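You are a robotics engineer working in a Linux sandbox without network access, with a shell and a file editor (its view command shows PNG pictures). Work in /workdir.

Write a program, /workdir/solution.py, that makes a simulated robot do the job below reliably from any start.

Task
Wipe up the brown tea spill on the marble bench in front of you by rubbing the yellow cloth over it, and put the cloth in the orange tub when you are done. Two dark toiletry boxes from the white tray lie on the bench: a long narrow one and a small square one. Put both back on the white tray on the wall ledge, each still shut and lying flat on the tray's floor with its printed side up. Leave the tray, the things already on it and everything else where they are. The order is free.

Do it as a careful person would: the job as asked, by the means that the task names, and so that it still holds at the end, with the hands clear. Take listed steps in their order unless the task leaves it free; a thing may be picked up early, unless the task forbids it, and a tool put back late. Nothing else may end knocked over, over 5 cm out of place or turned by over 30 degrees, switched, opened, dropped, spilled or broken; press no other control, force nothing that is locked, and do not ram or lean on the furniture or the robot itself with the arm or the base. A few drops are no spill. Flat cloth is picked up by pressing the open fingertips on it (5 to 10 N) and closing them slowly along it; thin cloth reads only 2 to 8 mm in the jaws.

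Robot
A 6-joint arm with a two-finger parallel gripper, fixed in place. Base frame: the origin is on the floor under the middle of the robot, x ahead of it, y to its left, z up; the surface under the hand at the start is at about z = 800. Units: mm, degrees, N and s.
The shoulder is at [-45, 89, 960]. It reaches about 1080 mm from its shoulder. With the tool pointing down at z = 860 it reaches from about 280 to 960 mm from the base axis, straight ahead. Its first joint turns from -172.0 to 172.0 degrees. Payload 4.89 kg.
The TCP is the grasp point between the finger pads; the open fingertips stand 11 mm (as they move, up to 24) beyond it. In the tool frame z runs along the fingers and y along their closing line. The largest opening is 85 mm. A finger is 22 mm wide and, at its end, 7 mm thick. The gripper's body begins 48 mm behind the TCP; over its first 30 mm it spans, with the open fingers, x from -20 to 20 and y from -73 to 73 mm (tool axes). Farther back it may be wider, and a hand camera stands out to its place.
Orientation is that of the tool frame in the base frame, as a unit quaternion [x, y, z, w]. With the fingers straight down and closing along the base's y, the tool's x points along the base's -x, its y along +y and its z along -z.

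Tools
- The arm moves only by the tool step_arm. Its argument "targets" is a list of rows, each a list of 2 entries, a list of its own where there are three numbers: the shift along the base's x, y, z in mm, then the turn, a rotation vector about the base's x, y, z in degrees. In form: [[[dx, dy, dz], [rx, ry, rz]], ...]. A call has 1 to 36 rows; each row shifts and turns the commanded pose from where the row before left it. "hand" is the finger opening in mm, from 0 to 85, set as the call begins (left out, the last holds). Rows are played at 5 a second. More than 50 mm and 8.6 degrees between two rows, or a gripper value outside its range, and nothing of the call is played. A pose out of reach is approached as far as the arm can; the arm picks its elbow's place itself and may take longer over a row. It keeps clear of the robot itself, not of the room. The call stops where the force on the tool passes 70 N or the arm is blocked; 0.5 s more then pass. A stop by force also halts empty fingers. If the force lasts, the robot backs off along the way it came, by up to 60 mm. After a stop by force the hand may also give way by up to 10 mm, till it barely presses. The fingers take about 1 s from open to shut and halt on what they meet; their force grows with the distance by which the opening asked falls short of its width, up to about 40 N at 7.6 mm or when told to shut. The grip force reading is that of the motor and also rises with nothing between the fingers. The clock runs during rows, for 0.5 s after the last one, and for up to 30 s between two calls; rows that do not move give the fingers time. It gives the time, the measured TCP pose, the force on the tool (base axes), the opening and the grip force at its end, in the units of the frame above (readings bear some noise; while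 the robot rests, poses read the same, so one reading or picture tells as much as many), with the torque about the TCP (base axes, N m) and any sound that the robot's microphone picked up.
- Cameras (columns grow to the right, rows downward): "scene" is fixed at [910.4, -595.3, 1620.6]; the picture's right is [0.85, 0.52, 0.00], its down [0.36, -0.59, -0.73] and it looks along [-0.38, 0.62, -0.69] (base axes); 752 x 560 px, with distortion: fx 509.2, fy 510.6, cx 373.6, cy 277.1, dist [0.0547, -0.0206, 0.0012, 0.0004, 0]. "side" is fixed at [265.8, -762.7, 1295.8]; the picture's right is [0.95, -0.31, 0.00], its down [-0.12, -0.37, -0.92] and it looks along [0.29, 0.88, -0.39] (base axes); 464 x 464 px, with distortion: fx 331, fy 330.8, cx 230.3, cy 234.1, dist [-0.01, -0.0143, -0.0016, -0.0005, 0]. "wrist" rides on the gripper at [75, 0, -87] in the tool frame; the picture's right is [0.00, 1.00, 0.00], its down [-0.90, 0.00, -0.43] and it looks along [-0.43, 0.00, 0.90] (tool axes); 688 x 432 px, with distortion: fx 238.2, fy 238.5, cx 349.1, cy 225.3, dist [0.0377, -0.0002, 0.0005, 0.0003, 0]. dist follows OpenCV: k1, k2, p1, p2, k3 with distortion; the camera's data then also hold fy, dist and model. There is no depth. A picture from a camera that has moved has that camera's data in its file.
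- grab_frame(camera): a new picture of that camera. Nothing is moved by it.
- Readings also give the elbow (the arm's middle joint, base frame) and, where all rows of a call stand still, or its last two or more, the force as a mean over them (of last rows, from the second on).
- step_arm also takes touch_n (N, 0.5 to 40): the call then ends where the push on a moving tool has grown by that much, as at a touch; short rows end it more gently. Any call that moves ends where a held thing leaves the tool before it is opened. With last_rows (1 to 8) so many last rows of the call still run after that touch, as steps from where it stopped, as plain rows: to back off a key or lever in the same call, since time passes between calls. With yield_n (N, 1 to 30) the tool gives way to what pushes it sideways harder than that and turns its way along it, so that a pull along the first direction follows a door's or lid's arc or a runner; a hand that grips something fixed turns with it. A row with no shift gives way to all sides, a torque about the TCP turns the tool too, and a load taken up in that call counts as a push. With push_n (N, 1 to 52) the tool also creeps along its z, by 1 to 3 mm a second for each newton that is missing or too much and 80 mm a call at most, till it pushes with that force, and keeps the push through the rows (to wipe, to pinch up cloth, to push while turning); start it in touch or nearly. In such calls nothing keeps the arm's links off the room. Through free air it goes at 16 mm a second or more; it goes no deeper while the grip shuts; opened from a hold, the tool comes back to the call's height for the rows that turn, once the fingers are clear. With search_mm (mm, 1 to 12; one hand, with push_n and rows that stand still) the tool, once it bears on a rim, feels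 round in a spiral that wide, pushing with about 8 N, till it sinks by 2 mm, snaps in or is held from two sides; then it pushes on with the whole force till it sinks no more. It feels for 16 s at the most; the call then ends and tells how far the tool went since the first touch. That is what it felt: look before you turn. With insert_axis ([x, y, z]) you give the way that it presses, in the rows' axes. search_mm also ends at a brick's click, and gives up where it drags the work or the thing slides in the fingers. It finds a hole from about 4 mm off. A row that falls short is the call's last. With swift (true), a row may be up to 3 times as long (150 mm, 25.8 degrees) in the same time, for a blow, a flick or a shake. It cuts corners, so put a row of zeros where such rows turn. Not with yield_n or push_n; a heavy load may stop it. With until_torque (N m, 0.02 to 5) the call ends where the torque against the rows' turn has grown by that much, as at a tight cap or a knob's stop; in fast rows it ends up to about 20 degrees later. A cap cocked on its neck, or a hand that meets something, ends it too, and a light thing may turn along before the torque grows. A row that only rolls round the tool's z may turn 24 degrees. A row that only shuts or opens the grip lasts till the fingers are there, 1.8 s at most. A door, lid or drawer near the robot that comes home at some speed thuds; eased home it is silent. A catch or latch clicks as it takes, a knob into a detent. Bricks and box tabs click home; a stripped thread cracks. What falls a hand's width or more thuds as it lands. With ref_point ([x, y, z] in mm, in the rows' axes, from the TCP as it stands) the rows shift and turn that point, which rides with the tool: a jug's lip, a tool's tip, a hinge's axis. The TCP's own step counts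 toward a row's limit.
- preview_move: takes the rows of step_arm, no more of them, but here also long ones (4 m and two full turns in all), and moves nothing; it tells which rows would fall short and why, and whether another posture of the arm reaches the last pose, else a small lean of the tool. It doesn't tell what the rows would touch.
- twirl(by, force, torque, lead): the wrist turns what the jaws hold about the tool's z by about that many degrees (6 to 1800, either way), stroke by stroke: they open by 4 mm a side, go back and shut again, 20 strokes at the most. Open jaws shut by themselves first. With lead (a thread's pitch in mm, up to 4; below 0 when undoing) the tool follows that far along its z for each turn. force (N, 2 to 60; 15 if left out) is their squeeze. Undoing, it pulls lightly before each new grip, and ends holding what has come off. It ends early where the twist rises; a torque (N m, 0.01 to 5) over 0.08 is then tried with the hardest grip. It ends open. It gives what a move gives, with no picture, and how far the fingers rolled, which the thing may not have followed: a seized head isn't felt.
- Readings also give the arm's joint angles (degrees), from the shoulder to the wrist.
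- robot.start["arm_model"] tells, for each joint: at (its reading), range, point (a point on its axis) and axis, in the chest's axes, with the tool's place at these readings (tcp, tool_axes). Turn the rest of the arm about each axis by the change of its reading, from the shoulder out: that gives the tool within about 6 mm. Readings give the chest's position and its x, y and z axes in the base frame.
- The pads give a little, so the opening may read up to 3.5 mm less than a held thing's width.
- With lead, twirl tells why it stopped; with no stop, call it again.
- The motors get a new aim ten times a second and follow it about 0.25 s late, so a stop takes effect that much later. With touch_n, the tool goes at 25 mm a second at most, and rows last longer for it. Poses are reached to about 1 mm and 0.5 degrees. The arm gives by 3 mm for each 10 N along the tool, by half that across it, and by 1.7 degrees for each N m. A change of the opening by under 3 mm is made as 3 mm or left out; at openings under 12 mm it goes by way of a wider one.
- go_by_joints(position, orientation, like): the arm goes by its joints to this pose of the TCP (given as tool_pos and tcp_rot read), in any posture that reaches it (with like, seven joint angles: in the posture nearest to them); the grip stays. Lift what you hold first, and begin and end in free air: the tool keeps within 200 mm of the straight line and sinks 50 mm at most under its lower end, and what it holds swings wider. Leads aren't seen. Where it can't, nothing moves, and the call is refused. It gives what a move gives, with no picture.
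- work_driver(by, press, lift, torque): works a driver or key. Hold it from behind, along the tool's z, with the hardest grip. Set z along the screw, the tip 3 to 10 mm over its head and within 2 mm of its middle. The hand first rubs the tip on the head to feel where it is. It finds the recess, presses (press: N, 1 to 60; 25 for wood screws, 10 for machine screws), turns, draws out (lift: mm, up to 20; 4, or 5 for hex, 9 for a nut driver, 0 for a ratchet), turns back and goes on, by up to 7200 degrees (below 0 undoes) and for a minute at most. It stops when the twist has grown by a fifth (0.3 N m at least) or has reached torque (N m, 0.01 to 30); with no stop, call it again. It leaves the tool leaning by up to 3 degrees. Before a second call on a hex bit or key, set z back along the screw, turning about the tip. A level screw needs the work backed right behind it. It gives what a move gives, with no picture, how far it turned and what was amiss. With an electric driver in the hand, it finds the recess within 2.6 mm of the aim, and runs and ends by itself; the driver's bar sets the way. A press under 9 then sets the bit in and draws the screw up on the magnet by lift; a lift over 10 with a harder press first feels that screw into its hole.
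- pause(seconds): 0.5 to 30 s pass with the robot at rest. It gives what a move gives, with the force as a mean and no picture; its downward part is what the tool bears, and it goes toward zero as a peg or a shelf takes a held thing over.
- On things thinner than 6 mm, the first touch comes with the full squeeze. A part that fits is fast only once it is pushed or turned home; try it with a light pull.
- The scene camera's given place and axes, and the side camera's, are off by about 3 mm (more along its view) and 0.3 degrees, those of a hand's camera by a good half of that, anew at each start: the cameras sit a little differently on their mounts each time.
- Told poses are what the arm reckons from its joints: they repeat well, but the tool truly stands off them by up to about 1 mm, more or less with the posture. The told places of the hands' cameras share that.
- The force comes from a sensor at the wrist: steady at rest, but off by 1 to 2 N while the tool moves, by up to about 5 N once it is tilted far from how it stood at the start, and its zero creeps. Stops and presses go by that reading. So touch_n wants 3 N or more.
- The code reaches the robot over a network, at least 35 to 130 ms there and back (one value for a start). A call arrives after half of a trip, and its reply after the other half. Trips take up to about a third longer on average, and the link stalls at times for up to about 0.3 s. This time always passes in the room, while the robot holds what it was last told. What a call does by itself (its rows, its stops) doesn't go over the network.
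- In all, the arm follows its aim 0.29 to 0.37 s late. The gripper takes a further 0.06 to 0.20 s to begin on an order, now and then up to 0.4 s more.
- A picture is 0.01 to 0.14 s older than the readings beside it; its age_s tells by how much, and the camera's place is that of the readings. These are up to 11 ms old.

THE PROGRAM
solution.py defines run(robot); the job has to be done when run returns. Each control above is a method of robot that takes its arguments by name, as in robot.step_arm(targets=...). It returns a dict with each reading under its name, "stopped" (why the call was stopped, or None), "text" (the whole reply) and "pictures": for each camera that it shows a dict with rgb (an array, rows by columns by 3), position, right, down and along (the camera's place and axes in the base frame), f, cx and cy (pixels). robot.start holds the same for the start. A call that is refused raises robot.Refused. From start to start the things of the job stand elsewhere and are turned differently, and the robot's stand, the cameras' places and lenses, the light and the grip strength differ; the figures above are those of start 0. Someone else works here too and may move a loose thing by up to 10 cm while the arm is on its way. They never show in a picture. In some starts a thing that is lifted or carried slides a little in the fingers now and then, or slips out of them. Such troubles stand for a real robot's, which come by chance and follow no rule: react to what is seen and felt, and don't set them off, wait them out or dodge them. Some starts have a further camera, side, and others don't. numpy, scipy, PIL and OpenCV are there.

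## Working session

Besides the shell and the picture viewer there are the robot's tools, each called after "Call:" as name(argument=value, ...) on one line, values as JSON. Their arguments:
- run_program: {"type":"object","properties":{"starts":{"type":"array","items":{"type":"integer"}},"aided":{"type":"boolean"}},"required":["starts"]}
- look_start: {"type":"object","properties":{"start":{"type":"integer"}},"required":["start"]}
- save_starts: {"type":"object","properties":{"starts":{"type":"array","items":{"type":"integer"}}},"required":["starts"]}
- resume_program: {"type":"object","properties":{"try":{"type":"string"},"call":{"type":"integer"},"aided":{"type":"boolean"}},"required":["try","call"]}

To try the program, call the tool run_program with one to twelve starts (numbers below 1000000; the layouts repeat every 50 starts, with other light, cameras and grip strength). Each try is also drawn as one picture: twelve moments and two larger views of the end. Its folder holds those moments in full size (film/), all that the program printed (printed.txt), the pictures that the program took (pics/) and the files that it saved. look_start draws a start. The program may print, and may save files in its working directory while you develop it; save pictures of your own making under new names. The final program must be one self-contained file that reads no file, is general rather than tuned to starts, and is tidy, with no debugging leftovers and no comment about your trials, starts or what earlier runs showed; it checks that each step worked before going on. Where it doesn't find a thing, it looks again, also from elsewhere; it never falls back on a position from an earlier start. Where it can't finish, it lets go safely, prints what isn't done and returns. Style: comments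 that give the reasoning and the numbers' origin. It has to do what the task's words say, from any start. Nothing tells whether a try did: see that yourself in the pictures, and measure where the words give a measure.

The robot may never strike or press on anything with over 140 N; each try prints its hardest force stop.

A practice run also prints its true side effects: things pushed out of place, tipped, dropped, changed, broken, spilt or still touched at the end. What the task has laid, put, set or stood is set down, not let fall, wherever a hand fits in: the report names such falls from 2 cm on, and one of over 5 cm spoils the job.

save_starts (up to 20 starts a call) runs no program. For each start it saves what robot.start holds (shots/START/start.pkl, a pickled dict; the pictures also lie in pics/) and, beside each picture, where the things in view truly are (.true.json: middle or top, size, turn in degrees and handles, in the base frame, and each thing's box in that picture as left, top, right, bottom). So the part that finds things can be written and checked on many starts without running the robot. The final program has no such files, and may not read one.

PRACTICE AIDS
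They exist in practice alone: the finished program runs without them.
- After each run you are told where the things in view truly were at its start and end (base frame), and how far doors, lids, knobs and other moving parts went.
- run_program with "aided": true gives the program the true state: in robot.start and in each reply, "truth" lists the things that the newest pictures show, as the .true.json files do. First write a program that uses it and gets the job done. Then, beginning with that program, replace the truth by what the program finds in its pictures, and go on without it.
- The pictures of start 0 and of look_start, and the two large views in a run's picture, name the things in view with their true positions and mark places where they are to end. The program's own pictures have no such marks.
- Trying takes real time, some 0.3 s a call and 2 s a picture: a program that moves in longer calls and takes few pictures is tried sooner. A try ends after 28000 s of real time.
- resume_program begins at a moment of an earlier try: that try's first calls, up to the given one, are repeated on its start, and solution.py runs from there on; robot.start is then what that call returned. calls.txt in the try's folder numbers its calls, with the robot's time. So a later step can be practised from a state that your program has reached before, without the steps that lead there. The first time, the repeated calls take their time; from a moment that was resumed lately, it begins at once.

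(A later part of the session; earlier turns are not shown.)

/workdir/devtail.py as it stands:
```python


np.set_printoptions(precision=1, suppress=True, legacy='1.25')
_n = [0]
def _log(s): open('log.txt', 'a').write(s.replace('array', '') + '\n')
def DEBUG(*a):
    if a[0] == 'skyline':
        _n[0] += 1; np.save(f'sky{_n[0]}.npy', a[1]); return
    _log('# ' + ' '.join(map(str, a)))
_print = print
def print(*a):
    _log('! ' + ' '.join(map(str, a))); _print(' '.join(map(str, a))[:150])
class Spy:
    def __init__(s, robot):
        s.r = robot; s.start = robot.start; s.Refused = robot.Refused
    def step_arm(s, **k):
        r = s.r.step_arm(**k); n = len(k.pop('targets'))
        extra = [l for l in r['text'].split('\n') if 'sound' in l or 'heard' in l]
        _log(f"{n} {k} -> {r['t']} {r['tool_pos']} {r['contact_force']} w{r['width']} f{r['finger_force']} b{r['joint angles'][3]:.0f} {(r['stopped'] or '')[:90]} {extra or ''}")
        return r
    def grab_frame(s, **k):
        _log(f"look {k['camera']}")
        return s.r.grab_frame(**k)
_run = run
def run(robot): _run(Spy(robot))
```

```bash
cd /workdir && ls && cat mk.sh && wc -l src/* && cat src/10_head.py src/20_view.py
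```

```text
aided_main.py
base.py
dbg.py
dev.py
devtail.py
ed.py
final.py
lib.py
mk.sh
mont.py
pics
runs
shots
sky.py
solution.py
src
start0
tcarve.py
tfind.py
tplan.py
v
#!/bin/bash
# lib.py: with debug hooks; final.py: without
(cat src/10_head.py; echo 'def DEBUG(*a):
    pass

'; cat $(ls src/*.py | tail -n +2)) > lib.py
cat src/*.py | grep -v 'DEBUG(' > final.py
cat lib.py devtail.py > dbg.py
   92 src/10_head.py
  117 src/20_view.py
  325 src/25_find.py
  162 src/30_arm.py
  131 src/40_plan.py
  409 src/50_job.py
 1236 total
"""Wipe up the tea, put the cloth in the tub, and lay both boxes on the tray.

Units are mm, degrees and N, in the robot's base frame. Only the sizes of the things are
known beforehand; every place is found in pictures and looked at again before it is used.
"""
import itertools
from dataclasses import dataclass

import cv2
import numpy as np
from scipy import ndimage, optimize
from scipy.spatial import KDTree
from scipy.spatial.transform import Rotation

BENCH_Z = 800.0                          # given height of the bench; the ledge is level with it
LONG_BOX = np.array([190., 30., 20.])    # outer sizes of the things
SQUARE_BOX = np.array([52.5, 52.5, 16.])
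TRAY = np.array([284., 178., 16.])
TUB = np.array([380., 205., 78.])
TRAY_CORNER = 28.                        # radius of the rim's corners
TRAY_FLOOR = np.array([256., 150.])      # the flat part, inside the sloping rim
TRAY_FLOOR_Z = BENCH_Z + 3               # the tray's sheet is about 3 mm thick
CAMERA = np.array([75., 0., -87.])       # given place of the hand camera in the tool frame
UP = np.array([0., 0., 1.])


class Trouble(Exception):
    """A step did not work; the message says which."""


class Missing(Trouble):
    """A thing was looked for from everywhere, in vain."""


# ------------------------------------------------------------------------------ geometry

def turn(axis, degrees):
    return Rotation.from_euler(axis, degrees, degrees=True).as_matrix()


def attitude(heading=0., lean=0., roll=0.):
    """Tool axes. With all zero the fingers point down and the camera is on the robot's side.

    Lean swings the fingers out towards the heading, about their closing line, so a box that
    is gripped with some lean and set down with the same lean lies level.
    """
    return turn('z', heading) @ turn('x', roll) @ turn('y', 180 - lean)


def wrap(angle, period=360.):
    return (angle + period / 2) % period - period / 2


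def at_height(xy, z):
    xy = np.asarray(xy, float)[..., :2]
    return np.concatenate([xy, np.broadcast_to(z, xy.shape[:-1])[..., None]], -1)


def spin(xy, degrees):
    """Plane points turned about the origin; the angles broadcast against the points."""
    c, s = np.cos(np.radians(degrees)), np.sin(np.radians(degrees))
    xy = np.asarray(xy, float)
    return np.stack([c * xy[..., 0] - s * xy[..., 1], s * xy[..., 0] + c * xy[..., 1]], -1)


def outside(xy, size, corner=0.):
    """Signed distance of points from a centred rectangle with rounded corners."""
    over = np.abs(xy) - (np.asarray(size[:2]) / 2 - corner)
    return np.linalg.norm(np.maximum(over, 0), axis=-1) + np.minimum(over.max(-1), 0) - corner


def outline(size, spacing):
    """Points round a centred rectangle, with its corners."""
    corners = np.array([[1, 1], [-1, 1], [-1, -1], [1, -1]]) * np.asarray(size[:2]) / 2
    return np.concatenate([
        np.linspace(a, b, int(np.ceil(np.linalg.norm(b - a) / spacing)), endpoint=False)
        for a, b in zip(corners, np.roll(corners, -1, 0))])


@dataclass
class Place:
    """Middle and turn of a thing, seen from above."""
    xy: np.ndarray
    yaw: float

    def to_base(self, own):
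        return spin(own, self.yaw) + self.xy

    def to_own(self, points):
        return spin(np.asarray(points)[..., :2] - self.xy, -self.yaw)


# ------------------------------------------------------------------------------ pictures

class Grid:
    """Square cells on the ground plan; arrays over it are indexed [x, y]."""

    def __init__(self, low, high, cell):
        self.low, self.cell = np.asarray(low, float), cell
        ranges = [np.arange(a, b, cell) for a, b in zip(low, high)]
        self.xy = np.stack(np.meshgrid(*ranges, indexing='ij'), -1)

    def read(self, array, xy):
        index = np.moveaxis((np.asarray(xy)[..., :2] - self.low) / self.cell, -1, 0)
        return ndimage.map_coordinates(array, index, order=1, mode='nearest')

    def blobs(self, mask, least_area):
        """Masks of the connected patches, largest first."""
        labels, _ = ndimage.label(mask)
        areas = np.bincount(labels.ravel())[1:] * self.cell ** 2
        return [labels == i + 1 for i in np.argsort(-areas) if areas[i] >= least_area]

    def rectangle(self, mask):
        """Place and size of the smallest rectangle round a patch; own x is the long side."""
        middle, (a, b), yaw = cv2.minAreaRect(self.xy[mask].astype(np.float32))
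        return Place(np.array(middle), yaw + 90 * (a < b)), np.array([max(a, b), min(a, b)])


def around(xy, reach, cell):
    return Grid(np.asarray(xy)[:2] - reach, np.asarray(xy)[:2] + reach, cell)


def work_area(cell):
    """Everything ahead of the robot that it can reach."""
    return Grid((150, -650), (1200, 900), cell)


def corners(size):
    return np.array(list(itertools.product((-.5, .5), repeat=3))) * size


class View:
    """A picture with its camera. Colours are relative to the marble, which is (1, 1, 1).

    That takes out exposure and colour cast, which differ from picture to picture.
    """

    def __init__(self, picture, covers=()):
        self.camera = picture
        self.position = np.array(picture['position'], float)
        self.axes = np.array([picture[k] for k in ('right', 'down', 'along')], float)
        raw = np.asarray(picture['rgb'], np.float32)
        self.usable = np.zeros(raw.shape[:2], np.uint8)
        self.usable[2:-2, 2:-2] = 1
        for points in covers:
            self.hide(points)
        self.rgb = raw / self._marble_colour(raw)
        self.light = self.rgb.mean(-1)
        red, green, blue = np.moveaxis(np.log(cv2.GaussianBlur(self.rgb, (0, 0), .8) + .03), -1, 0)
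        self.red, self.yellow = red - green, green - blue      # tints, as log ratios
        self.warmth = self.red + self.yellow

    def _marble_colour(self, raw):
        """Marble is what most of the bright, nearly grey part of the work area consists of."""
        colours, seen = self.read(raw, at_height(Grid((250, -350), (1100, 650), 10).xy, BENCH_Z))
        colours = colours[seen] if seen.sum() > 50 else raw[::8, ::8].reshape(-1, 3)
        grey = colours[colours.min(-1) >= .65 * colours.max(-1)]
        grey = grey if len(grey) > 20 else colours
        return np.maximum(np.median(grey[grey.sum(-1) >= np.percentile(grey.sum(-1), 45)], 0), 1)

    def hide(self, points):
        """Marks what lies behind the hull of these points as not seen."""
        pixels = self.project(points)
        pixels = pixels[(pixels > -1e4).all(-1)]
        if len(pixels) > 2:
            hull = cv2.convexHull(pixels.round().astype(np.int32))
            cv2.fillConvexPoly(self.usable, hull, 0)
            cv2.polylines(self.usable, [hull], True, 0, 7)

    def project(self, points):
        """Pixels of base-frame points; far off the picture for those behind the camera."""
        x, y, z = np.moveaxis((points - self.position) @ self.axes.T, -1, 0)
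        ahead = z > np.hypot(x, y) / 4
        x, y = (np.where(ahead, v, 0) / np.where(ahead, z, 1) for v in (x, y))
        k1, k2, p1, p2, k3 = self.camera.get('dist', np.zeros(5))
        # The lens formula holds only inside the picture, and may fold back beyond its corners.
        r = np.minimum(x * x + y * y, 1.1 * (self.camera['cx'] ** 2 + self.camera['cy'] ** 2)
                       / self.camera['f'] ** 2)
        gain = 1 + r * (k1 + r * (k2 + r * k3))
        u = x * gain + 2 * p1 * x * y + p2 * (r + 2 * x * x)
        v = y * gain + 2 * p2 * x * y + p1 * (r + 2 * y * y)
        pixels = np.stack([self.camera['cx'] + self.camera['f'] * u,
                           self.camera['cy'] + self.camera.get('fy', self.camera['f']) * v], -1)
        return np.where(ahead[..., None], pixels, -2e4)

    def read_pixels(self, image, pixels):
        """The image's values at these pixels, and which of them are really seen."""
        flat = pixels.reshape(-1, 2).astype(np.float32)
        sheet = np.resize(flat, (len(flat) // 512 + 1, 512, 2))        # remap wants a 2-D map
        values, seen = (
            cv2.remap(source, sheet, None, how).reshape(-1, *source.shape[2:])[:len(flat)]
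            .reshape(pixels.shape[:-1] + source.shape[2:])
            for source, how in ((np.asarray(image, np.float32), cv2.INTER_LINEAR),
                                (self.usable, cv2.INTER_NEAREST)))
        return values, seen > 0

    def read(self, image, points):
        return self.read_pixels(image, self.project(points))


def vote(views, test, points):
    """Per point: the share of the views that see it in which test holds, and their number."""
    yes = count = 0
    for view in views:
        value, seen = view.read(test(view), points)
        yes, count = yes + value * seen, count + seen
    return yes / np.maximum(count, 1), count
```

```bash
cd /workdir && cat src/25_find.py
```

```text
# ------------------------------------------------------------------------ finding things
#
# The colour limits lie between the materials' own (light, red, yellow) values:
# marble (1, 0, 0), tray (1, -.02, -.04), tea (.7, .07, .2), wood (.75, .25, .36),
# tub (.45, .58, .26), red cloth (.45, 1.4, -.16), yellow cloth (.7, 0, 3.5), boxes (.17, 0, 0).

def is_cloth(view):
    return (view.yellow > 1.6) & (np.abs(view.red) < .15) & (view.light > .2)


def is_tea(view):
    return ((view.yellow > .1) & (view.yellow < .34) & (view.red > .025) & (view.red < .14)
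            & (view.light > .38))


def is_tub(view):
    return (view.red > .34) & (view.red < .95) & (view.yellow > .06) & (view.light > .16)


def is_tray(view):
    return (view.warmth < -.025) & (view.yellow > -.2) & (view.light > .55)


def is_marble(view):
    """Marble, also where a shadow darkens and warms it."""
    return (np.abs(view.yellow - .02) < .1) & (np.abs(view.red) < .05) & (view.light > .45)


def is_dark(view):
    """Black card. The lamp's sheen adds alike to it and to the marble, in squared values."""
    value = view.rgb.max(-1)
    ground = cv2.morphologyEx(value, cv2.MORPH_CLOSE, np.ones((45, 45)))
    return ((value < .4) | (ground ** 2 - value ** 2 > .7)) & (np.abs(view.red) < .2)


def is_thing(view):
    """Whatever is neither marble nor the white tray."""
    return (view.light < .36) | (np.abs(view.red) > .11) | (np.abs(view.yellow) > .25)


def find_cloth(views):
    """Place and size of the largest yellow patch, or None."""
    grid = work_area(4)
    share, _ = vote(views, is_cloth, at_height(grid.xy, BENCH_Z + 15))
    for patch in grid.blobs(ndimage.binary_opening(share > .5), 3000):
        place, size = grid.rectangle(patch)
        return Place(grid.xy[patch].mean(0), place.yaw), size
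    return None


def find_spill(views):
    """The points of the largest tea-coloured patch that has marble all round it, or None."""
    grid = work_area(3)
    points = at_height(grid.xy, BENCH_Z)
    share, count = vote(views, is_tea, points)
    marble = vote(views, is_marble, points)[0] > .5
    tea = ndimage.binary_opening(ndimage.binary_closing((share > .5) & (count > 1)), iterations=2)
    for patch in grid.blobs(tea, 1500):
        away = ndimage.distance_transform_edt(~patch) * grid.cell
        if marble[(away > 10) & (away < 30)].mean() > .75:
            return grid.xy[(away < 25) & (share > .5) & (count > 1)]     # with its thin tongues
    return None


def best_matches(grid, inner, outer, size, count, turn_step):
    """Places where a rectangle is best filled by the map inner and ringed by the map outer."""
    offsets = around((0, 0), np.ceil((np.hypot(*size[:2]) / 2 + 20) / grid.cell) * grid.cell,
                     grid.cell).xy[1:, 1:]
    yaws = np.arange(0, 90 if size[0] == size[1] else 180, turn_step)
    scores = []
    for yaw in yaws:
        away = outside(spin(offsets, -yaw), size)
        parts = ((inner, away < -2), (outer, (away > 3) & (away < 16)))
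        scores.append(np.prod([cv2.filter2D(np.float32(image), -1, np.float32(part / part.sum()),
                                            borderType=cv2.BORDER_CONSTANT)
                               for image, part in parts], 0))
    best, which = np.max(scores, 0), np.argmax(scores, 0)
    for _ in range(count):
        peak = np.unravel_index(best.argmax(), best.shape)
        if best[peak] < .25:
            return
        yield Place(grid.xy[peak], yaws[which[peak]])
        best[np.linalg.norm(grid.xy - grid.xy[peak], axis=-1) < 35] = 0


def find_tub(views):
    """The tub's place and the middle of what stands in it (None if nothing does), or None."""
    grid = work_area(5)
    share, count = vote(views, is_tub, at_height(grid.xy, BENCH_Z + TUB[2]))
    for tub in best_matches(grid, np.where(count > 0, share, .3), 1 - share ** 2, TUB, 1, 3):
        depth = -outside(tub.to_own(grid.xy), TUB)
        if (share * (count > 0))[depth > 0].mean() > .45:
            other = np.maximum(.7 - share, 0) * ((depth > 30) & (count > 0))
            if other.sum() * grid.cell ** 2 < 200:
                return tub, None
            return tub, np.average(grid.xy.reshape(-1, 2), 0, other.ravel())
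    return None


def rim_score(views, poses, camera_error=np.zeros(3)):
    """For rows of x, y and yaw: how much of a tray's rim shows there, up to 1.

    The rim is a thin bright line, and the tray is bluer than all that lies outside of it.
    """
    core = outline(TRAY[:2] - 2 * TRAY_CORNER, 10)
    normal = np.sign(core) * (np.abs(core) > TRAY[:2] / 2 - TRAY_CORNER - 1)
    normal /= np.linalg.norm(normal, axis=-1, keepdims=True)
    probes = core + normal * (TRAY_CORNER + np.array([-6.5, -2, 2.5, 5]))[:, None, None]
    points = at_height(spin(probes[:, None], poses[:, 2:]) + poses[:, None, :2], BENCH_Z + TRAY[2] - 1)
    found = count = 0
    for view in views:
        pixels = view.project(points - camera_error @ view.axes)
        (inner, crest, outer, _), seen = view.read_pixels(view.light, pixels)
        tint = view.read_pixels(view.warmth, pixels)[0]
        ridge = crest - .75 * np.maximum(inner, outer) - .25 * np.minimum(inner, outer)
        step = (tint[3] - tint[0]) * (tint[0] < .02) * (inner > .35)
        found += ((np.tanh(ridge / .08) + np.tanh(step / .06)) / 2 * seen.all(0)).sum(1)
        count += seen.all(0).sum(1)
    return found / np.maximum(count, len(core) * .4)


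def fit_tray(views, guess, reach=24):
    """Slides the tray's outline onto its rim. Returns the place and its score."""
    best = np.array([*guess.xy, guess.yaw])
    for shift, angle, steps in ((reach, 6, reach // 4 * 2 + 1), (3, 2, 7), (1, .6, 5)):
        shifts = np.linspace(-shift, shift, steps)
        poses = best + list(itertools.product(shifts, shifts, np.linspace(-angle, angle, 5)))
        scores = rim_score(views, poses)
        best = poses[scores.argmax()]
    return Place(best[:2], best[2]), scores.max()


def find_tray(views):
    """The tray's place, or None."""
    grid = work_area(5)
    points = at_height(grid.xy, BENCH_Z + 10)
    share, count = vote(views, is_tray, points)
    blue = np.minimum(share * 1.5, 1)                      # a shadow hides the tint in some views
    unknown = np.where(count > 0, .6 * vote(views, is_thing, points)[0], .5)
    fits = [fit_tray(views, guess) for guess in
            best_matches(grid, np.maximum(blue, unknown), 1 - blue, TRAY, 4, 6)]
    place, score = max(fits, key=lambda fit: fit[1], default=(None, 0))
    DEBUG('tray', [round(f[1], 2) for f in fits])
    return place if score > .4 else None


def calibrate_camera(views, tray):
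    """How far the hand camera sits off its told place, along its own axes.

    That error turns with the hand, so only the right one makes views from several sides
    agree on where the tray's rim is.
    """
    def misfit(change):
        pose = np.array([[*tray.xy, tray.yaw]]) + change[:3] * (1, 1, .3)
        return (change[3:] ** 2).sum() / 3000 - rim_score(views, pose, change[3:])[0]

    change = np.zeros(6)
    for spread in (3, -2, 1):
        change = optimize.minimize(misfit, change, method='Nelder-Mead', options={
            'initial_simplex': change + spread * np.eye(7, 6), 'xatol': .1, 'maxfev': 300}).x
    return change[3:] if np.linalg.norm(change[3:]) < 9 else np.zeros(3)


def room_on_tray(views, tray):
    """A function that gives the distance from the things on the tray, in its own frame.

    A thing covers its spot at the floor and a little above it; what it only hides from one
    camera is not covered at both heights.
    """
    grid = Grid(-TRAY[:2] / 2 - 40, TRAY[:2] / 2 + 40, 2)
    xy = tray.to_base(grid.xy)
    taken, unseen = False, True
    for view in views:
        thing, seen = view.read(is_thing(view), np.stack([at_height(xy, TRAY_FLOOR_Z + height)
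                                                           for height in (2, 14)]))
        taken, unseen = taken | ((thing > .5) & seen).all(0), unseen & ~seen.all(0)
    taken = ndimage.binary_opening((taken | unseen) & (outside(grid.xy, TRAY, TRAY_CORNER) < -8), iterations=3)
    distance = ndimage.distance_transform_edt(~taken) * grid.cell if taken.any() else taken + 200.
    return lambda own: grid.read(distance, own) - 1


@dataclass
class Box:
    """A box in space; size runs along its own axes."""
    middle: np.ndarray
    axes: np.ndarray
    size: np.ndarray

    @property
    def yaw(self):
        return np.degrees(np.arctan2(self.axes[1, 0], self.axes[0, 0]))

    @property
    def tilt(self):
        return np.degrees(np.arccos(np.clip(self.axes[2, 2], -1, 1)))

    def to_base(self, own):
        return self.middle + own @ self.axes.T

    def corners(self):
        return self.to_base(corners(self.size))

    def moved(self, change):
        """Shifted (mm) and turned (degrees) along its own axes."""
        return Box(self.to_base(change[:3]),
                   self.axes @ Rotation.from_rotvec(change[3:], degrees=True).as_matrix(), self.size)

    def contour(self, eye):
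        """Own points along the edges that bound its silhouette, and the edges' directions."""
        own_eye = (eye - self.middle) @ self.axes
        points, ways = [], []
        for along, sign_a, sign_b in itertools.product(range(3), (-1, 1), (-1, 1)):
            a, b = (along + 1) % 3, (along + 2) % 3
            if (sign_a * own_eye[a] > self.size[a] / 2) != (sign_b * own_eye[b] > self.size[b] / 2):
                count = int(2 * np.sqrt(self.size[along]))
                edge = np.zeros((count, 3))
                edge[:, along], edge[:, a], edge[:, b] = np.linspace(-.85, .85, count), sign_a, sign_b
                points.append(edge * self.size / 2)
                ways.append(np.tile(np.eye(3)[along], (count, 1)))
        return np.vstack(points), np.vstack(ways)


def contour_matches(view, box, reach):
    """Looks across the box's contour, up to reach mm, for the step from dark to light.

    Returns own points, outward normals and matched pixels, and whether each step is a clear one.
    """
    own, ways = box.contour(view.position)
    pixels = view.project(box.to_base(own))
    normals = (view.project(box.to_base(own + ways)) - pixels)[:, ::-1] * (1, -1)
    normals /= np.linalg.norm(normals, axis=1, keepdims=True) + 1e-9
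    normals *= np.sign(((pixels - pixels.mean(0)) * normals).sum(1, keepdims=True))
    span = np.clip(reach * view.camera['f'] / np.linalg.norm(box.middle - view.position), 2.5, 40)
    steps = np.arange(-span - 1.5, span + 1.6, .25)
    level, seen = view.read_pixels(np.sqrt(view.rgb.max(-1)),
                                   pixels[:, None] + steps[:, None] * normals[:, None])
    rise = ndimage.gaussian_filter1d(level, 4, axis=1, order=1, mode='nearest')[:, 6:-6] * 10
    rise *= seen[:, :-12] & seen[:, 12:] & (level[:, :-12] < .92)        # the inner side is dark
    peak = (rise * (1 - .3 * (steps[6:-6] / span) ** 2)).argmax(1)
    keep = seen[:, len(steps) // 2 - 8:len(steps) // 2 + 8].all(1)
    matched = pixels + steps[6:-6][peak, None] * normals
    return own[keep], normals[keep], matched[keep], (rise.max(1) > .1)[keep]


def fit_box(views, guess, slack, reaches=(12, 7, 4, 3)):
    """Fits a box to its silhouettes. slack: how far each of its shifts and turns may be off.

    Returns the box and the share of its contour that then lies on a clear edge.
    """
    slack = np.asarray(slack, float)

    def misses(box, matches):
        return np.concatenate([((view.project(box.to_base(own)) - matched) * normals).sum(1)[clear]
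                               for view, (own, normals, matched, clear) in zip(views, matches)])

    change = np.zeros(6)
    for reach in reaches:
        matches = [contour_matches(view, guess.moved(change), reach) for view in views]
        change = optimize.least_squares(
            lambda c, m=matches: np.append(misses(guess.moved(c), m), c / slack),
            change, loss='soft_l1', f_scale=.7, x_scale=slack, max_nfev=15).x
    box = guess.moved(change)
    pixel_per_mm = max(v.camera['f'] / np.linalg.norm(box.middle - v.position) for v in views)
    hit = np.abs(misses(box, matches)) < max(1.2, 1.5 * pixel_per_mm)
    own, _, _, clear = (np.concatenate(column) for column in zip(*matches))
    # Sides and ends count apart, or a box that is off along its length would still pass.
    at_end = np.abs(own[:, 0]) == box.size[0] / 2
    return box, min(hit[part[clear]].sum() / max(part.sum(), 8) for part in (at_end, ~at_end))


def box_guesses(views, size, grid, allowed, count):
    """Boxes lying on the bench's level wherever a dark patch has about the right shape."""
    share, seen = vote(views, is_dark, at_height(grid.xy, BENCH_Z + size[2] * .7))
    inner = np.where(seen > 0, np.minimum(share * 1.3, 1), .3) * allowed(grid.xy)
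    return [Box(at_height(place.xy, BENCH_Z + size[2] / 2), turn('z', place.yaw), size)
            for place in best_matches(grid, inner, 1 - share, size, count, 1000 / size[0] // 1)]


def shows_print(views, box):
    """Whether the upper face bears light lettering; the other faces are plain."""
    face = Grid(-box.size[:2] / 2 + 5, box.size[:2] / 2 - 5, 1)
    areas = []
    for view in views:
        light, seen = view.read(view.light, box.to_base(at_height(face.xy, box.size[2] / 2)))
        ground = ndimage.grey_opening(light, (17, 17))
        areas.append(((light - ground > .1) & (ground < .3) & seen).sum())
    DEBUG('print', areas)
    return max(areas) > 30                                  # mm2; the emblem alone has about 100


def skyline(views, middle):
    """Points on the upper edges of all that stands round middle, glass included.

    The views are laid over one another at one height after the other; their fine detail
    agrees only at the height where it really is.
    """
    grid, heights = around(middle, 250, 2.), BENCH_Z + np.arange(-4, 180, 4.)
    details = [np.log(view.light + .1) for view in views]
    points, scores = [], []
    for z in heights:
        total = squares = count = np.float32(0)
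        for view, detail in zip(views, details):
            level, seen = view.read(detail, at_height(grid.xy, z))
            seen = cv2.erode(np.float32(seen), np.ones((9, 9)))
            fine = cv2.GaussianBlur(level, (0, 0), .8) - cv2.GaussianBlur(level, (0, 0), 2.5)
            fine *= seen / np.sqrt(cv2.GaussianBlur(fine ** 2, (0, 0), 3) + .012 ** 2)   # grain
            total, squares, count = total + fine, squares + fine ** 2, count + seen
        agreement = cv2.GaussianBlur((total ** 2 - squares) / np.maximum(count * (count - 1), 6),
                                     (0, 0), 2.5)
        sure = (agreement > .36) & (outside(grid.xy - middle[:2], (480, 480)) < 0)    # 3+ views
        points.append(at_height(grid.xy[sure], z))
        scores.append(agreement[sure])
    points, scores = np.vstack(points), np.concatenate(scores)
    # An edge also meets others by chance, but less well than it meets itself.
    beaten = 0
    for view in views:
        pixels = view.project(points).round().astype(int)
        _, ray = np.unique(pixels[:, 0] * 4096 + pixels[:, 1], return_inverse=True)
        best = np.zeros(len(points))
        np.maximum.at(best, ray, scores)
        beaten = beaten + (scores < best[ray] - .03) * view.read(view.light, points)[1]
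    points = points[beaten == 0]
    return points[KDTree(points).query_ball_point(points, 14, return_length=True) > 30]
```

```bash
cd /workdir && cat src/30_arm.py src/40_plan.py
```

```text
# ------------------------------------------------------------------------------- the arm

LEAST_BEND = 18.       # a straighter elbow gains under 10 mm of reach, and moves badly
MOST_BEND = 158.       # the elbow's range ends at 164 degrees


def tip_length(opening):
    """How far the fingertips stand beyond the TCP: they swing from 11 mm (open) to 24 (shut)."""
    return float(np.interp(opening, [19, 40, 53, 68, 85], [24, 22.3, 20, 16.5, 11]))


def hand_points(opening):
    """Points on the outside of the hand, in the tool frame (given sizes, and its pictures)."""
    half, tip = opening / 2, tip_length(opening)
    levels = [((-11, 0, 11), (half + 7,), tip),             # fingertips
              ((-11, 11), (half + 8,), tip - 18),
              ((-14, 14), (half + 22,), tip - 38),          # last finger links
              ((-20, 20), (64 + opening / 9,), -50),        # knuckles
              ((-20, 20), (64 + opening / 9,), -78),
              ((-55,), (0, 45), -85),                       # block opposite the camera
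              ((65, 90), (0, 45), -80),                     # camera
              ((102,), (0, 45), -108),
              ((-38, 38), (0, 38), -140)]                   # flange
    return np.unique([(x, side * y, z) for xs, ys, z in levels
                      for x in xs for y in ys for side in (-1, 1)], axis=0)


def finger_parts(opening):
    """Corner points of the parts of the hand that its own camera sees, in the tool frame."""
    half, tip = opening / 2, tip_length(opening)
    pad = [(12, half - 1, tip + 1), (12, half + 8, tip + 1),
           (12, half - 1, tip - 40), (12, half + 13, tip - 40)]
    link = [(14, half - 1, tip - 38), (19, half - 2, tip - 46), (15, half + 26, tip - 36),
            (20, 10, -62), (20, 75, -62)]
    palm = [(20, 0, -47), (20, 25, -47), (38, 0, -85), (38, 40, -85)]
    return [np.vstack([np.array(part) * (face, side, 1) for face in (-1, 1)])
            for part in (pad, link, palm) for side in (-1, 1)]


class Arm:
    """Moves the robot, keeps its newest readings and knows its reach."""

    def __init__(self, robot):
        self.robot = robot
        self.camera_error = np.zeros(3)      # of the hand camera's place, along its own axes
        self._note(robot.start)
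        model = robot.start['arm_model']
        chest = np.array(robot.start['chest position'])
        point, axis = np.array(model['point']), np.array(model['axis'])

        def link(a, b):
            return np.linalg.norm(np.cross(point[b] - point[a], axis[1]))

        self.shoulder = chest + point[0]
        self.upper_arm, self.forearm = link(1, 3), link(3, 4)
        self.side_step = (point[5] - point[0]) @ axis[1]
        self.wrist_step = (point[5] - point[6]) @ axis[5]
        self.hand_length = (np.array(model['tcp']) - point[5]) @ axis[6]

    def _note(self, reply):
        self.pos = np.array(reply['tool_pos'], float)
        self.axes = Rotation.from_quat(reply['tcp_rot']).as_matrix()
        self.elbow = np.array(reply['elbow'], float)
        self.opening, self.squeeze = reply['width'], reply['finger_force']
        self.force = np.array(reply['contact_force'], float)
        self.stopped = reply['stopped']

    def posture(self, pos, axes):
        """Elbow bend, last joint's angle and the places of elbow and wrist, for many poses.

        Three of the joints are parallel, so this has a closed form. Bend 0 is out of reach.
        """
        along = axes[..., 2]
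        knuckle = pos - self.hand_length * along
        out = knuckle - self.shoulder
        radius = np.maximum(np.hypot(out[..., 0], out[..., 1]), self.side_step)
        swing = np.arctan2(out[..., 1], out[..., 0]) - np.arcsin(self.side_step / radius)
        side = np.stack([-np.sin(swing), np.cos(swing), 0 * swing], -1)
        back = np.cross(side, along)
        back /= np.linalg.norm(back, axis=-1, keepdims=True)
        corner = knuckle + self.wrist_step * back
        wrist = corner - self.side_step * side
        span = np.linalg.norm(wrist - self.shoulder, axis=-1, keepdims=True)
        line = (wrist - self.shoulder) / span
        a, b = self.upper_arm, self.forearm
        bend = np.arccos(np.clip((span[..., 0] ** 2 - a * a - b * b) / (2 * a * b), -1, 1))
        foot = (span ** 2 + a * a - b * b) / (2 * span)
        rise = np.sqrt(np.maximum(a * a - foot ** 2, 0))
        elbow = self.shoulder + foot * line + rise * np.cross(line, side)
        twist = np.arctan2(-(back * axes[..., 1]).sum(-1), (back * axes[..., 0]).sum(-1))
        return np.degrees(bend), np.degrees(twist), np.stack([elbow, wrist, corner, knuckle], -2)

    def play(self, rows, **options):
        """Plays rows of (shift, turn), 36 to a call. False if they were cut short."""
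        for first in range(0, len(rows), 36):
            targets = [[[float(v) for v in part] for part in row] for row in rows[first:first + 36]]
            self._note(self.robot.step_arm(targets=targets, **options))
            if self.stopped:
                return False
        return True

    def stay(self, rows, **options):
        return self.play([(np.zeros(3), np.zeros(3))] * rows, **options)

    def angles(self, axes=None):
        """Heading, lean and roll, as attitude() takes them."""
        axes = self.axes if axes is None else axes
        heading, roll, pitch = Rotation.from_matrix(axes @ turn('y', 180)).as_euler('ZXY', True)
        return np.array([heading, -pitch, roll])

    def bearing(self, pos):
        """The first joint's angle with the tool pointing down at pos."""
        x, y = np.asarray(pos)[:2] - self.shoulder[:2]
        return np.degrees(np.arctan2(y, x) - np.arcsin(min(1, self.side_step / np.hypot(x, y))))

    def move(self, pos, axes=None, step=40., **options):
        """Goes along a straight line. False if the move was cut short.

        The heading is counted from the arm's own bearing, so that the hand turns the way
        round that the last joint's range allows.
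        """
        start, end = self.angles(), self.angles(axes)
        for angles, where in ((start, self.pos), (end, pos)):
            angles[0] = self.bearing(where) + wrap(angles[0] - self.bearing(where))
        shift = np.asarray(pos, float) - self.pos
        count = int(np.ceil(max(np.linalg.norm(shift) / step,
                                np.linalg.norm(end - start) / 7, 1)))   # a row allows 8.6 degrees
        way = Rotation.from_matrix([attitude(*a) for a in np.linspace(start, end, count + 1)])
        turns = (way[1:] * way[:-1].inv()).as_rotvec(degrees=True)
        return self.play([(shift / count, t) for t in turns], **options)

    def go(self, pos, axes=None, **options):
        """A move through free air, which has to arrive."""
        if not self.move(pos, axes, **options) or np.linalg.norm(self.pos - pos) > 10:
            raise Trouble(f'a move did not arrive ({self.stopped})')

    def reachable(self, pos, axes):
        """The point nearest to pos, at its height, where the arm is neither stretched nor folded."""
        pos = np.array(pos, float)
        outward = at_height(pos - self.shoulder, 0) / np.linalg.norm((pos - self.shoulder)[:2])
        for _ in range(50):
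            bend = self.posture(pos, np.stack([axes, attitude()]))[0]
            if bend.min() > 30 and bend.max() < MOST_BEND:
                break
            pos += outward * (-10 if bend.min() <= 30 else 5)
        return pos

    def look(self, camera='wrist'):
        """A new picture, in which the robot's own parts are marked as hiding what is behind."""
        picture = self.robot.grab_frame(camera=camera)['pictures'][camera]
        covers = [self.pos + part @ self.axes.T for part in finger_parts(self.opening)]
        if camera != 'wrist':
            joints = [self.shoulder - 200 * UP, self.shoulder, *self.posture(self.pos, self.axes)[2],
                      self.pos - 120 * self.axes[:, 2]]
            links = [*zip(joints, joints[1:]), (self.shoulder + self.elbow - joints[2], self.elbow)]
            covers += [(np.array(link)[:, None] + corners(120)).reshape(-1, 3) for link in links]
            return View(picture, covers)
        view = View(picture, covers)
        view.position += self.camera_error @ view.axes
        return view


# ------------------------------------------------------------------------------ planning

APPROACH_GAP = 20.     # the jaws open this much wider than a box to take it
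RELEASE_GAP = 10.      # and this much to let it go
TIP_GAP = 3.           # fingertips stay this far above what a box lies on: pose error and a margin


# Leaning lengthens the reach; past 30 degrees the camera would come too low. Rolling does so
# too, but a box then meets the tray with one edge first, so it costs more.
LEANS = (0, 10, 20, 30)
ROLLS = (0, -7, 7, -14, 14)
WORST_COST = 40.       # what about 2 mm of clearance costs


@dataclass
class Laying:
    """Where on the tray a box is to lie (own x along the hand's heading), and the hand's roll."""
    cost: float
    place: Place
    roll: float


def grip_offset(size, lean):
    """The middle of a properly gripped box, in the tool frame."""
    tip_height = TIP_GAP + 11 * np.sin(np.radians(abs(lean)))      # a finger is 22 mm wide
    return tip_length(size[1]) * UP + attitude(0, lean).T @ UP * (size[2] / 2 - tip_height)


def shortfall(room, wanted):
    """Cost of having less room than wanted: 0 at wanted, 1 at half of it, steep towards none."""
    return np.maximum(wanted / np.maximum(room, 1e-3) - 1, 0) ** 2


def free_spots(arm, size, tray, room):
    """Rows of own x, y, turn and clearance for every way in which a box fits on the tray.

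    room(points) is the distance from the things on the tray, in the tray's own frame.
    """
    spots = np.array(list(itertools.product(
        np.arange(-102, 103, 6.), np.arange(-56, 57, 4.), np.arange(-180, 180, 7.5))))
    spots = spots[np.abs(wrap(spots[:, 2] + tray.yaw - arm.bearing(tray.xy))) <= 125]
    for spacing in (200, 14):                # the corners alone rule out most
        edge = spin(outline(size, spacing)[None], spots[:, 2:3]) + spots[:, None, :2]
        gap = np.minimum(room(edge), -outside(edge, TRAY_FLOOR, 15)).min(1)
        spots = np.column_stack([spots[:, :3], gap])[gap > 3]
    return spots


def layings(arm, size, tray, room, spots, lean):
    """Rows of cost, own x, y, turn and roll for the spots that the hand gets to, best first."""
    best = np.column_stack([np.full(len(spots), np.inf), spots[:, :3], np.zeros(len(spots))])
    if not len(spots):
        return best
    middle = at_height(tray.to_base(spots[:, :2]), TRAY_FLOOR_Z + size[2] / 2)
    heading = turn('z', spots[:, 2:3] + tray.yaw)
    # The wall can be no nearer than the tray's far edge.
    wall = tray.to_base(outline(TRAY - 2 * TRAY_CORNER, 300))[:, 0].max() + TRAY_CORNER
    hand = hand_points(size[1] + RELEASE_GAP)
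    for roll in ROLLS:
        axes = heading @ attitude(0, lean, roll)
        pos = middle - axes @ grip_offset(size, lean)
        bend = arm.posture(pos + 40 * UP, axes)[0]
        ok = np.flatnonzero(bend > LEAST_BEND)
        points = pos[ok, None] + hand @ axes[ok].transpose(0, 2, 1)
        own, height = tray.to_own(points), points[..., 2] - BENCH_Z
        free = np.minimum.reduce([np.maximum(room(own), height - 30),    # toiletries are lower
                                  np.maximum(4 - outside(own, TRAY_FLOOR, 15), height - TRAY[2]),
                                  wall - points[..., 0]]).min(1)
        cost = (shortfall(spots[ok, 3], 16) + shortfall(free, 12)
                + shortfall(bend[ok] - LEAST_BEND, 16) + (lean / 30) ** 2 + abs(roll) / 7)
        better = cost < best[ok, 0]
        best[ok[better], 0], best[ok[better], 4] = cost[better], roll
    best = best[best[:, 0] < WORST_COST]
    return best[np.argsort(best[:, 0], kind='stable')]


def plan_layings(arm, size, tray, room, next_size=None, leans=LEANS):
    """For each lean, the best laying of a box that also leaves a good one for the next box."""
    later = np.zeros((0, 5))
    if next_size is not None:
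        spots = free_spots(arm, next_size, tray, room)
        spots = spots[::len(spots) // 4000 + 1]
        later = np.vstack([layings(arm, next_size, tray, room, spots, lean) for lean in (10, 30)])
        fingers = outline((22, next_size[1] + RELEASE_GAP + 14), 100)       # each is 7 mm thick
        shape = np.vstack([outline(next_size, 27), fingers])
        taken = spin(shape[None], later[:, 3:4]) + later[:, None, 1:3]
    spots, plans = free_spots(arm, size, tray, room), {}
    for lean in leans:
        for cost, x, y, angle, roll in layings(arm, size, tray, room, spots, lean)[:150]:
            place = Place(np.array([x, y]), angle)
            if len(later):
                gap = outside(place.to_own(taken), size).min(1)
                cost += min(2 * WORST_COST, (later[:, 0] + shortfall(gap, 18)).min())
            if lean not in plans or cost < plans[lean].cost:
                plans[lean] = Laying(cost, place, roll)
    return plans


def grip_pose(box, quarter, lean, roll):
    """The tool's pose for gripping a box, headed so many quarter turns from its own x."""
    axes = attitude(box.yaw + 90 * quarter, lean, roll)
    raised = (box.size[1] + APPROACH_GAP + 14) / 2 * np.sin(np.radians(abs(roll)))
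    return box.middle + raised * UP - axes @ grip_offset(box.size, lean), axes


def plan_grip(arm, box, obstacles, lean_costs):
    """Quarter, lean and roll of the grip that keeps the hand clearest of the obstacle points."""
    best, choice = np.inf, None
    hand = hand_points(box.size[1] + APPROACH_GAP)
    tall = obstacles[:, 2] > box.middle[2] + 30
    quarters = range(0, 4, 1 if box.size[0] == box.size[1] else 2)
    for quarter, lean, roll in itertools.product(quarters, lean_costs, ROLLS):
        pos, axes = grip_pose(box, quarter, lean, roll)
        bend, twist, joints = arm.posture(np.stack([pos, pos + 40 * UP]), axes)
        if bend.min() < LEAST_BEND or bend.max() > MOST_BEND or np.abs(twist).max() > 150:
            continue
        wrist = (joints[0, 1:, None] + corners((70, 70, 120))).reshape(-1, 3)
        away = np.vstack([pos + hand @ axes.T, wrist])[:, None] - obstacles
        away[..., 2] = np.maximum(away[..., 2], 0)         # an obstacle reaches down to the bench
        room = np.linalg.norm(away, axis=-1).min(0)
        # Brushing something low is a small matter, since the way down is guarded by touch.
        cost = (lean_costs[lean] + shortfall(room[tall].min(initial=100) + 3, 25)
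                + shortfall(room[~tall].min(initial=100) + 8, 18) + abs(roll) + abs(twist[0]) / 400)
        DEBUG('grip', quarter, lean, round(room[tall].min(initial=100)), round(room[~tall].min(initial=100)), round(cost, 2)) if roll == 0 else 0
        if cost < best:
            best, choice = cost, (quarter, lean, roll)
    if choice is None:
        raise Trouble('it cannot be both gripped and laid down within reach')
    return choice
```

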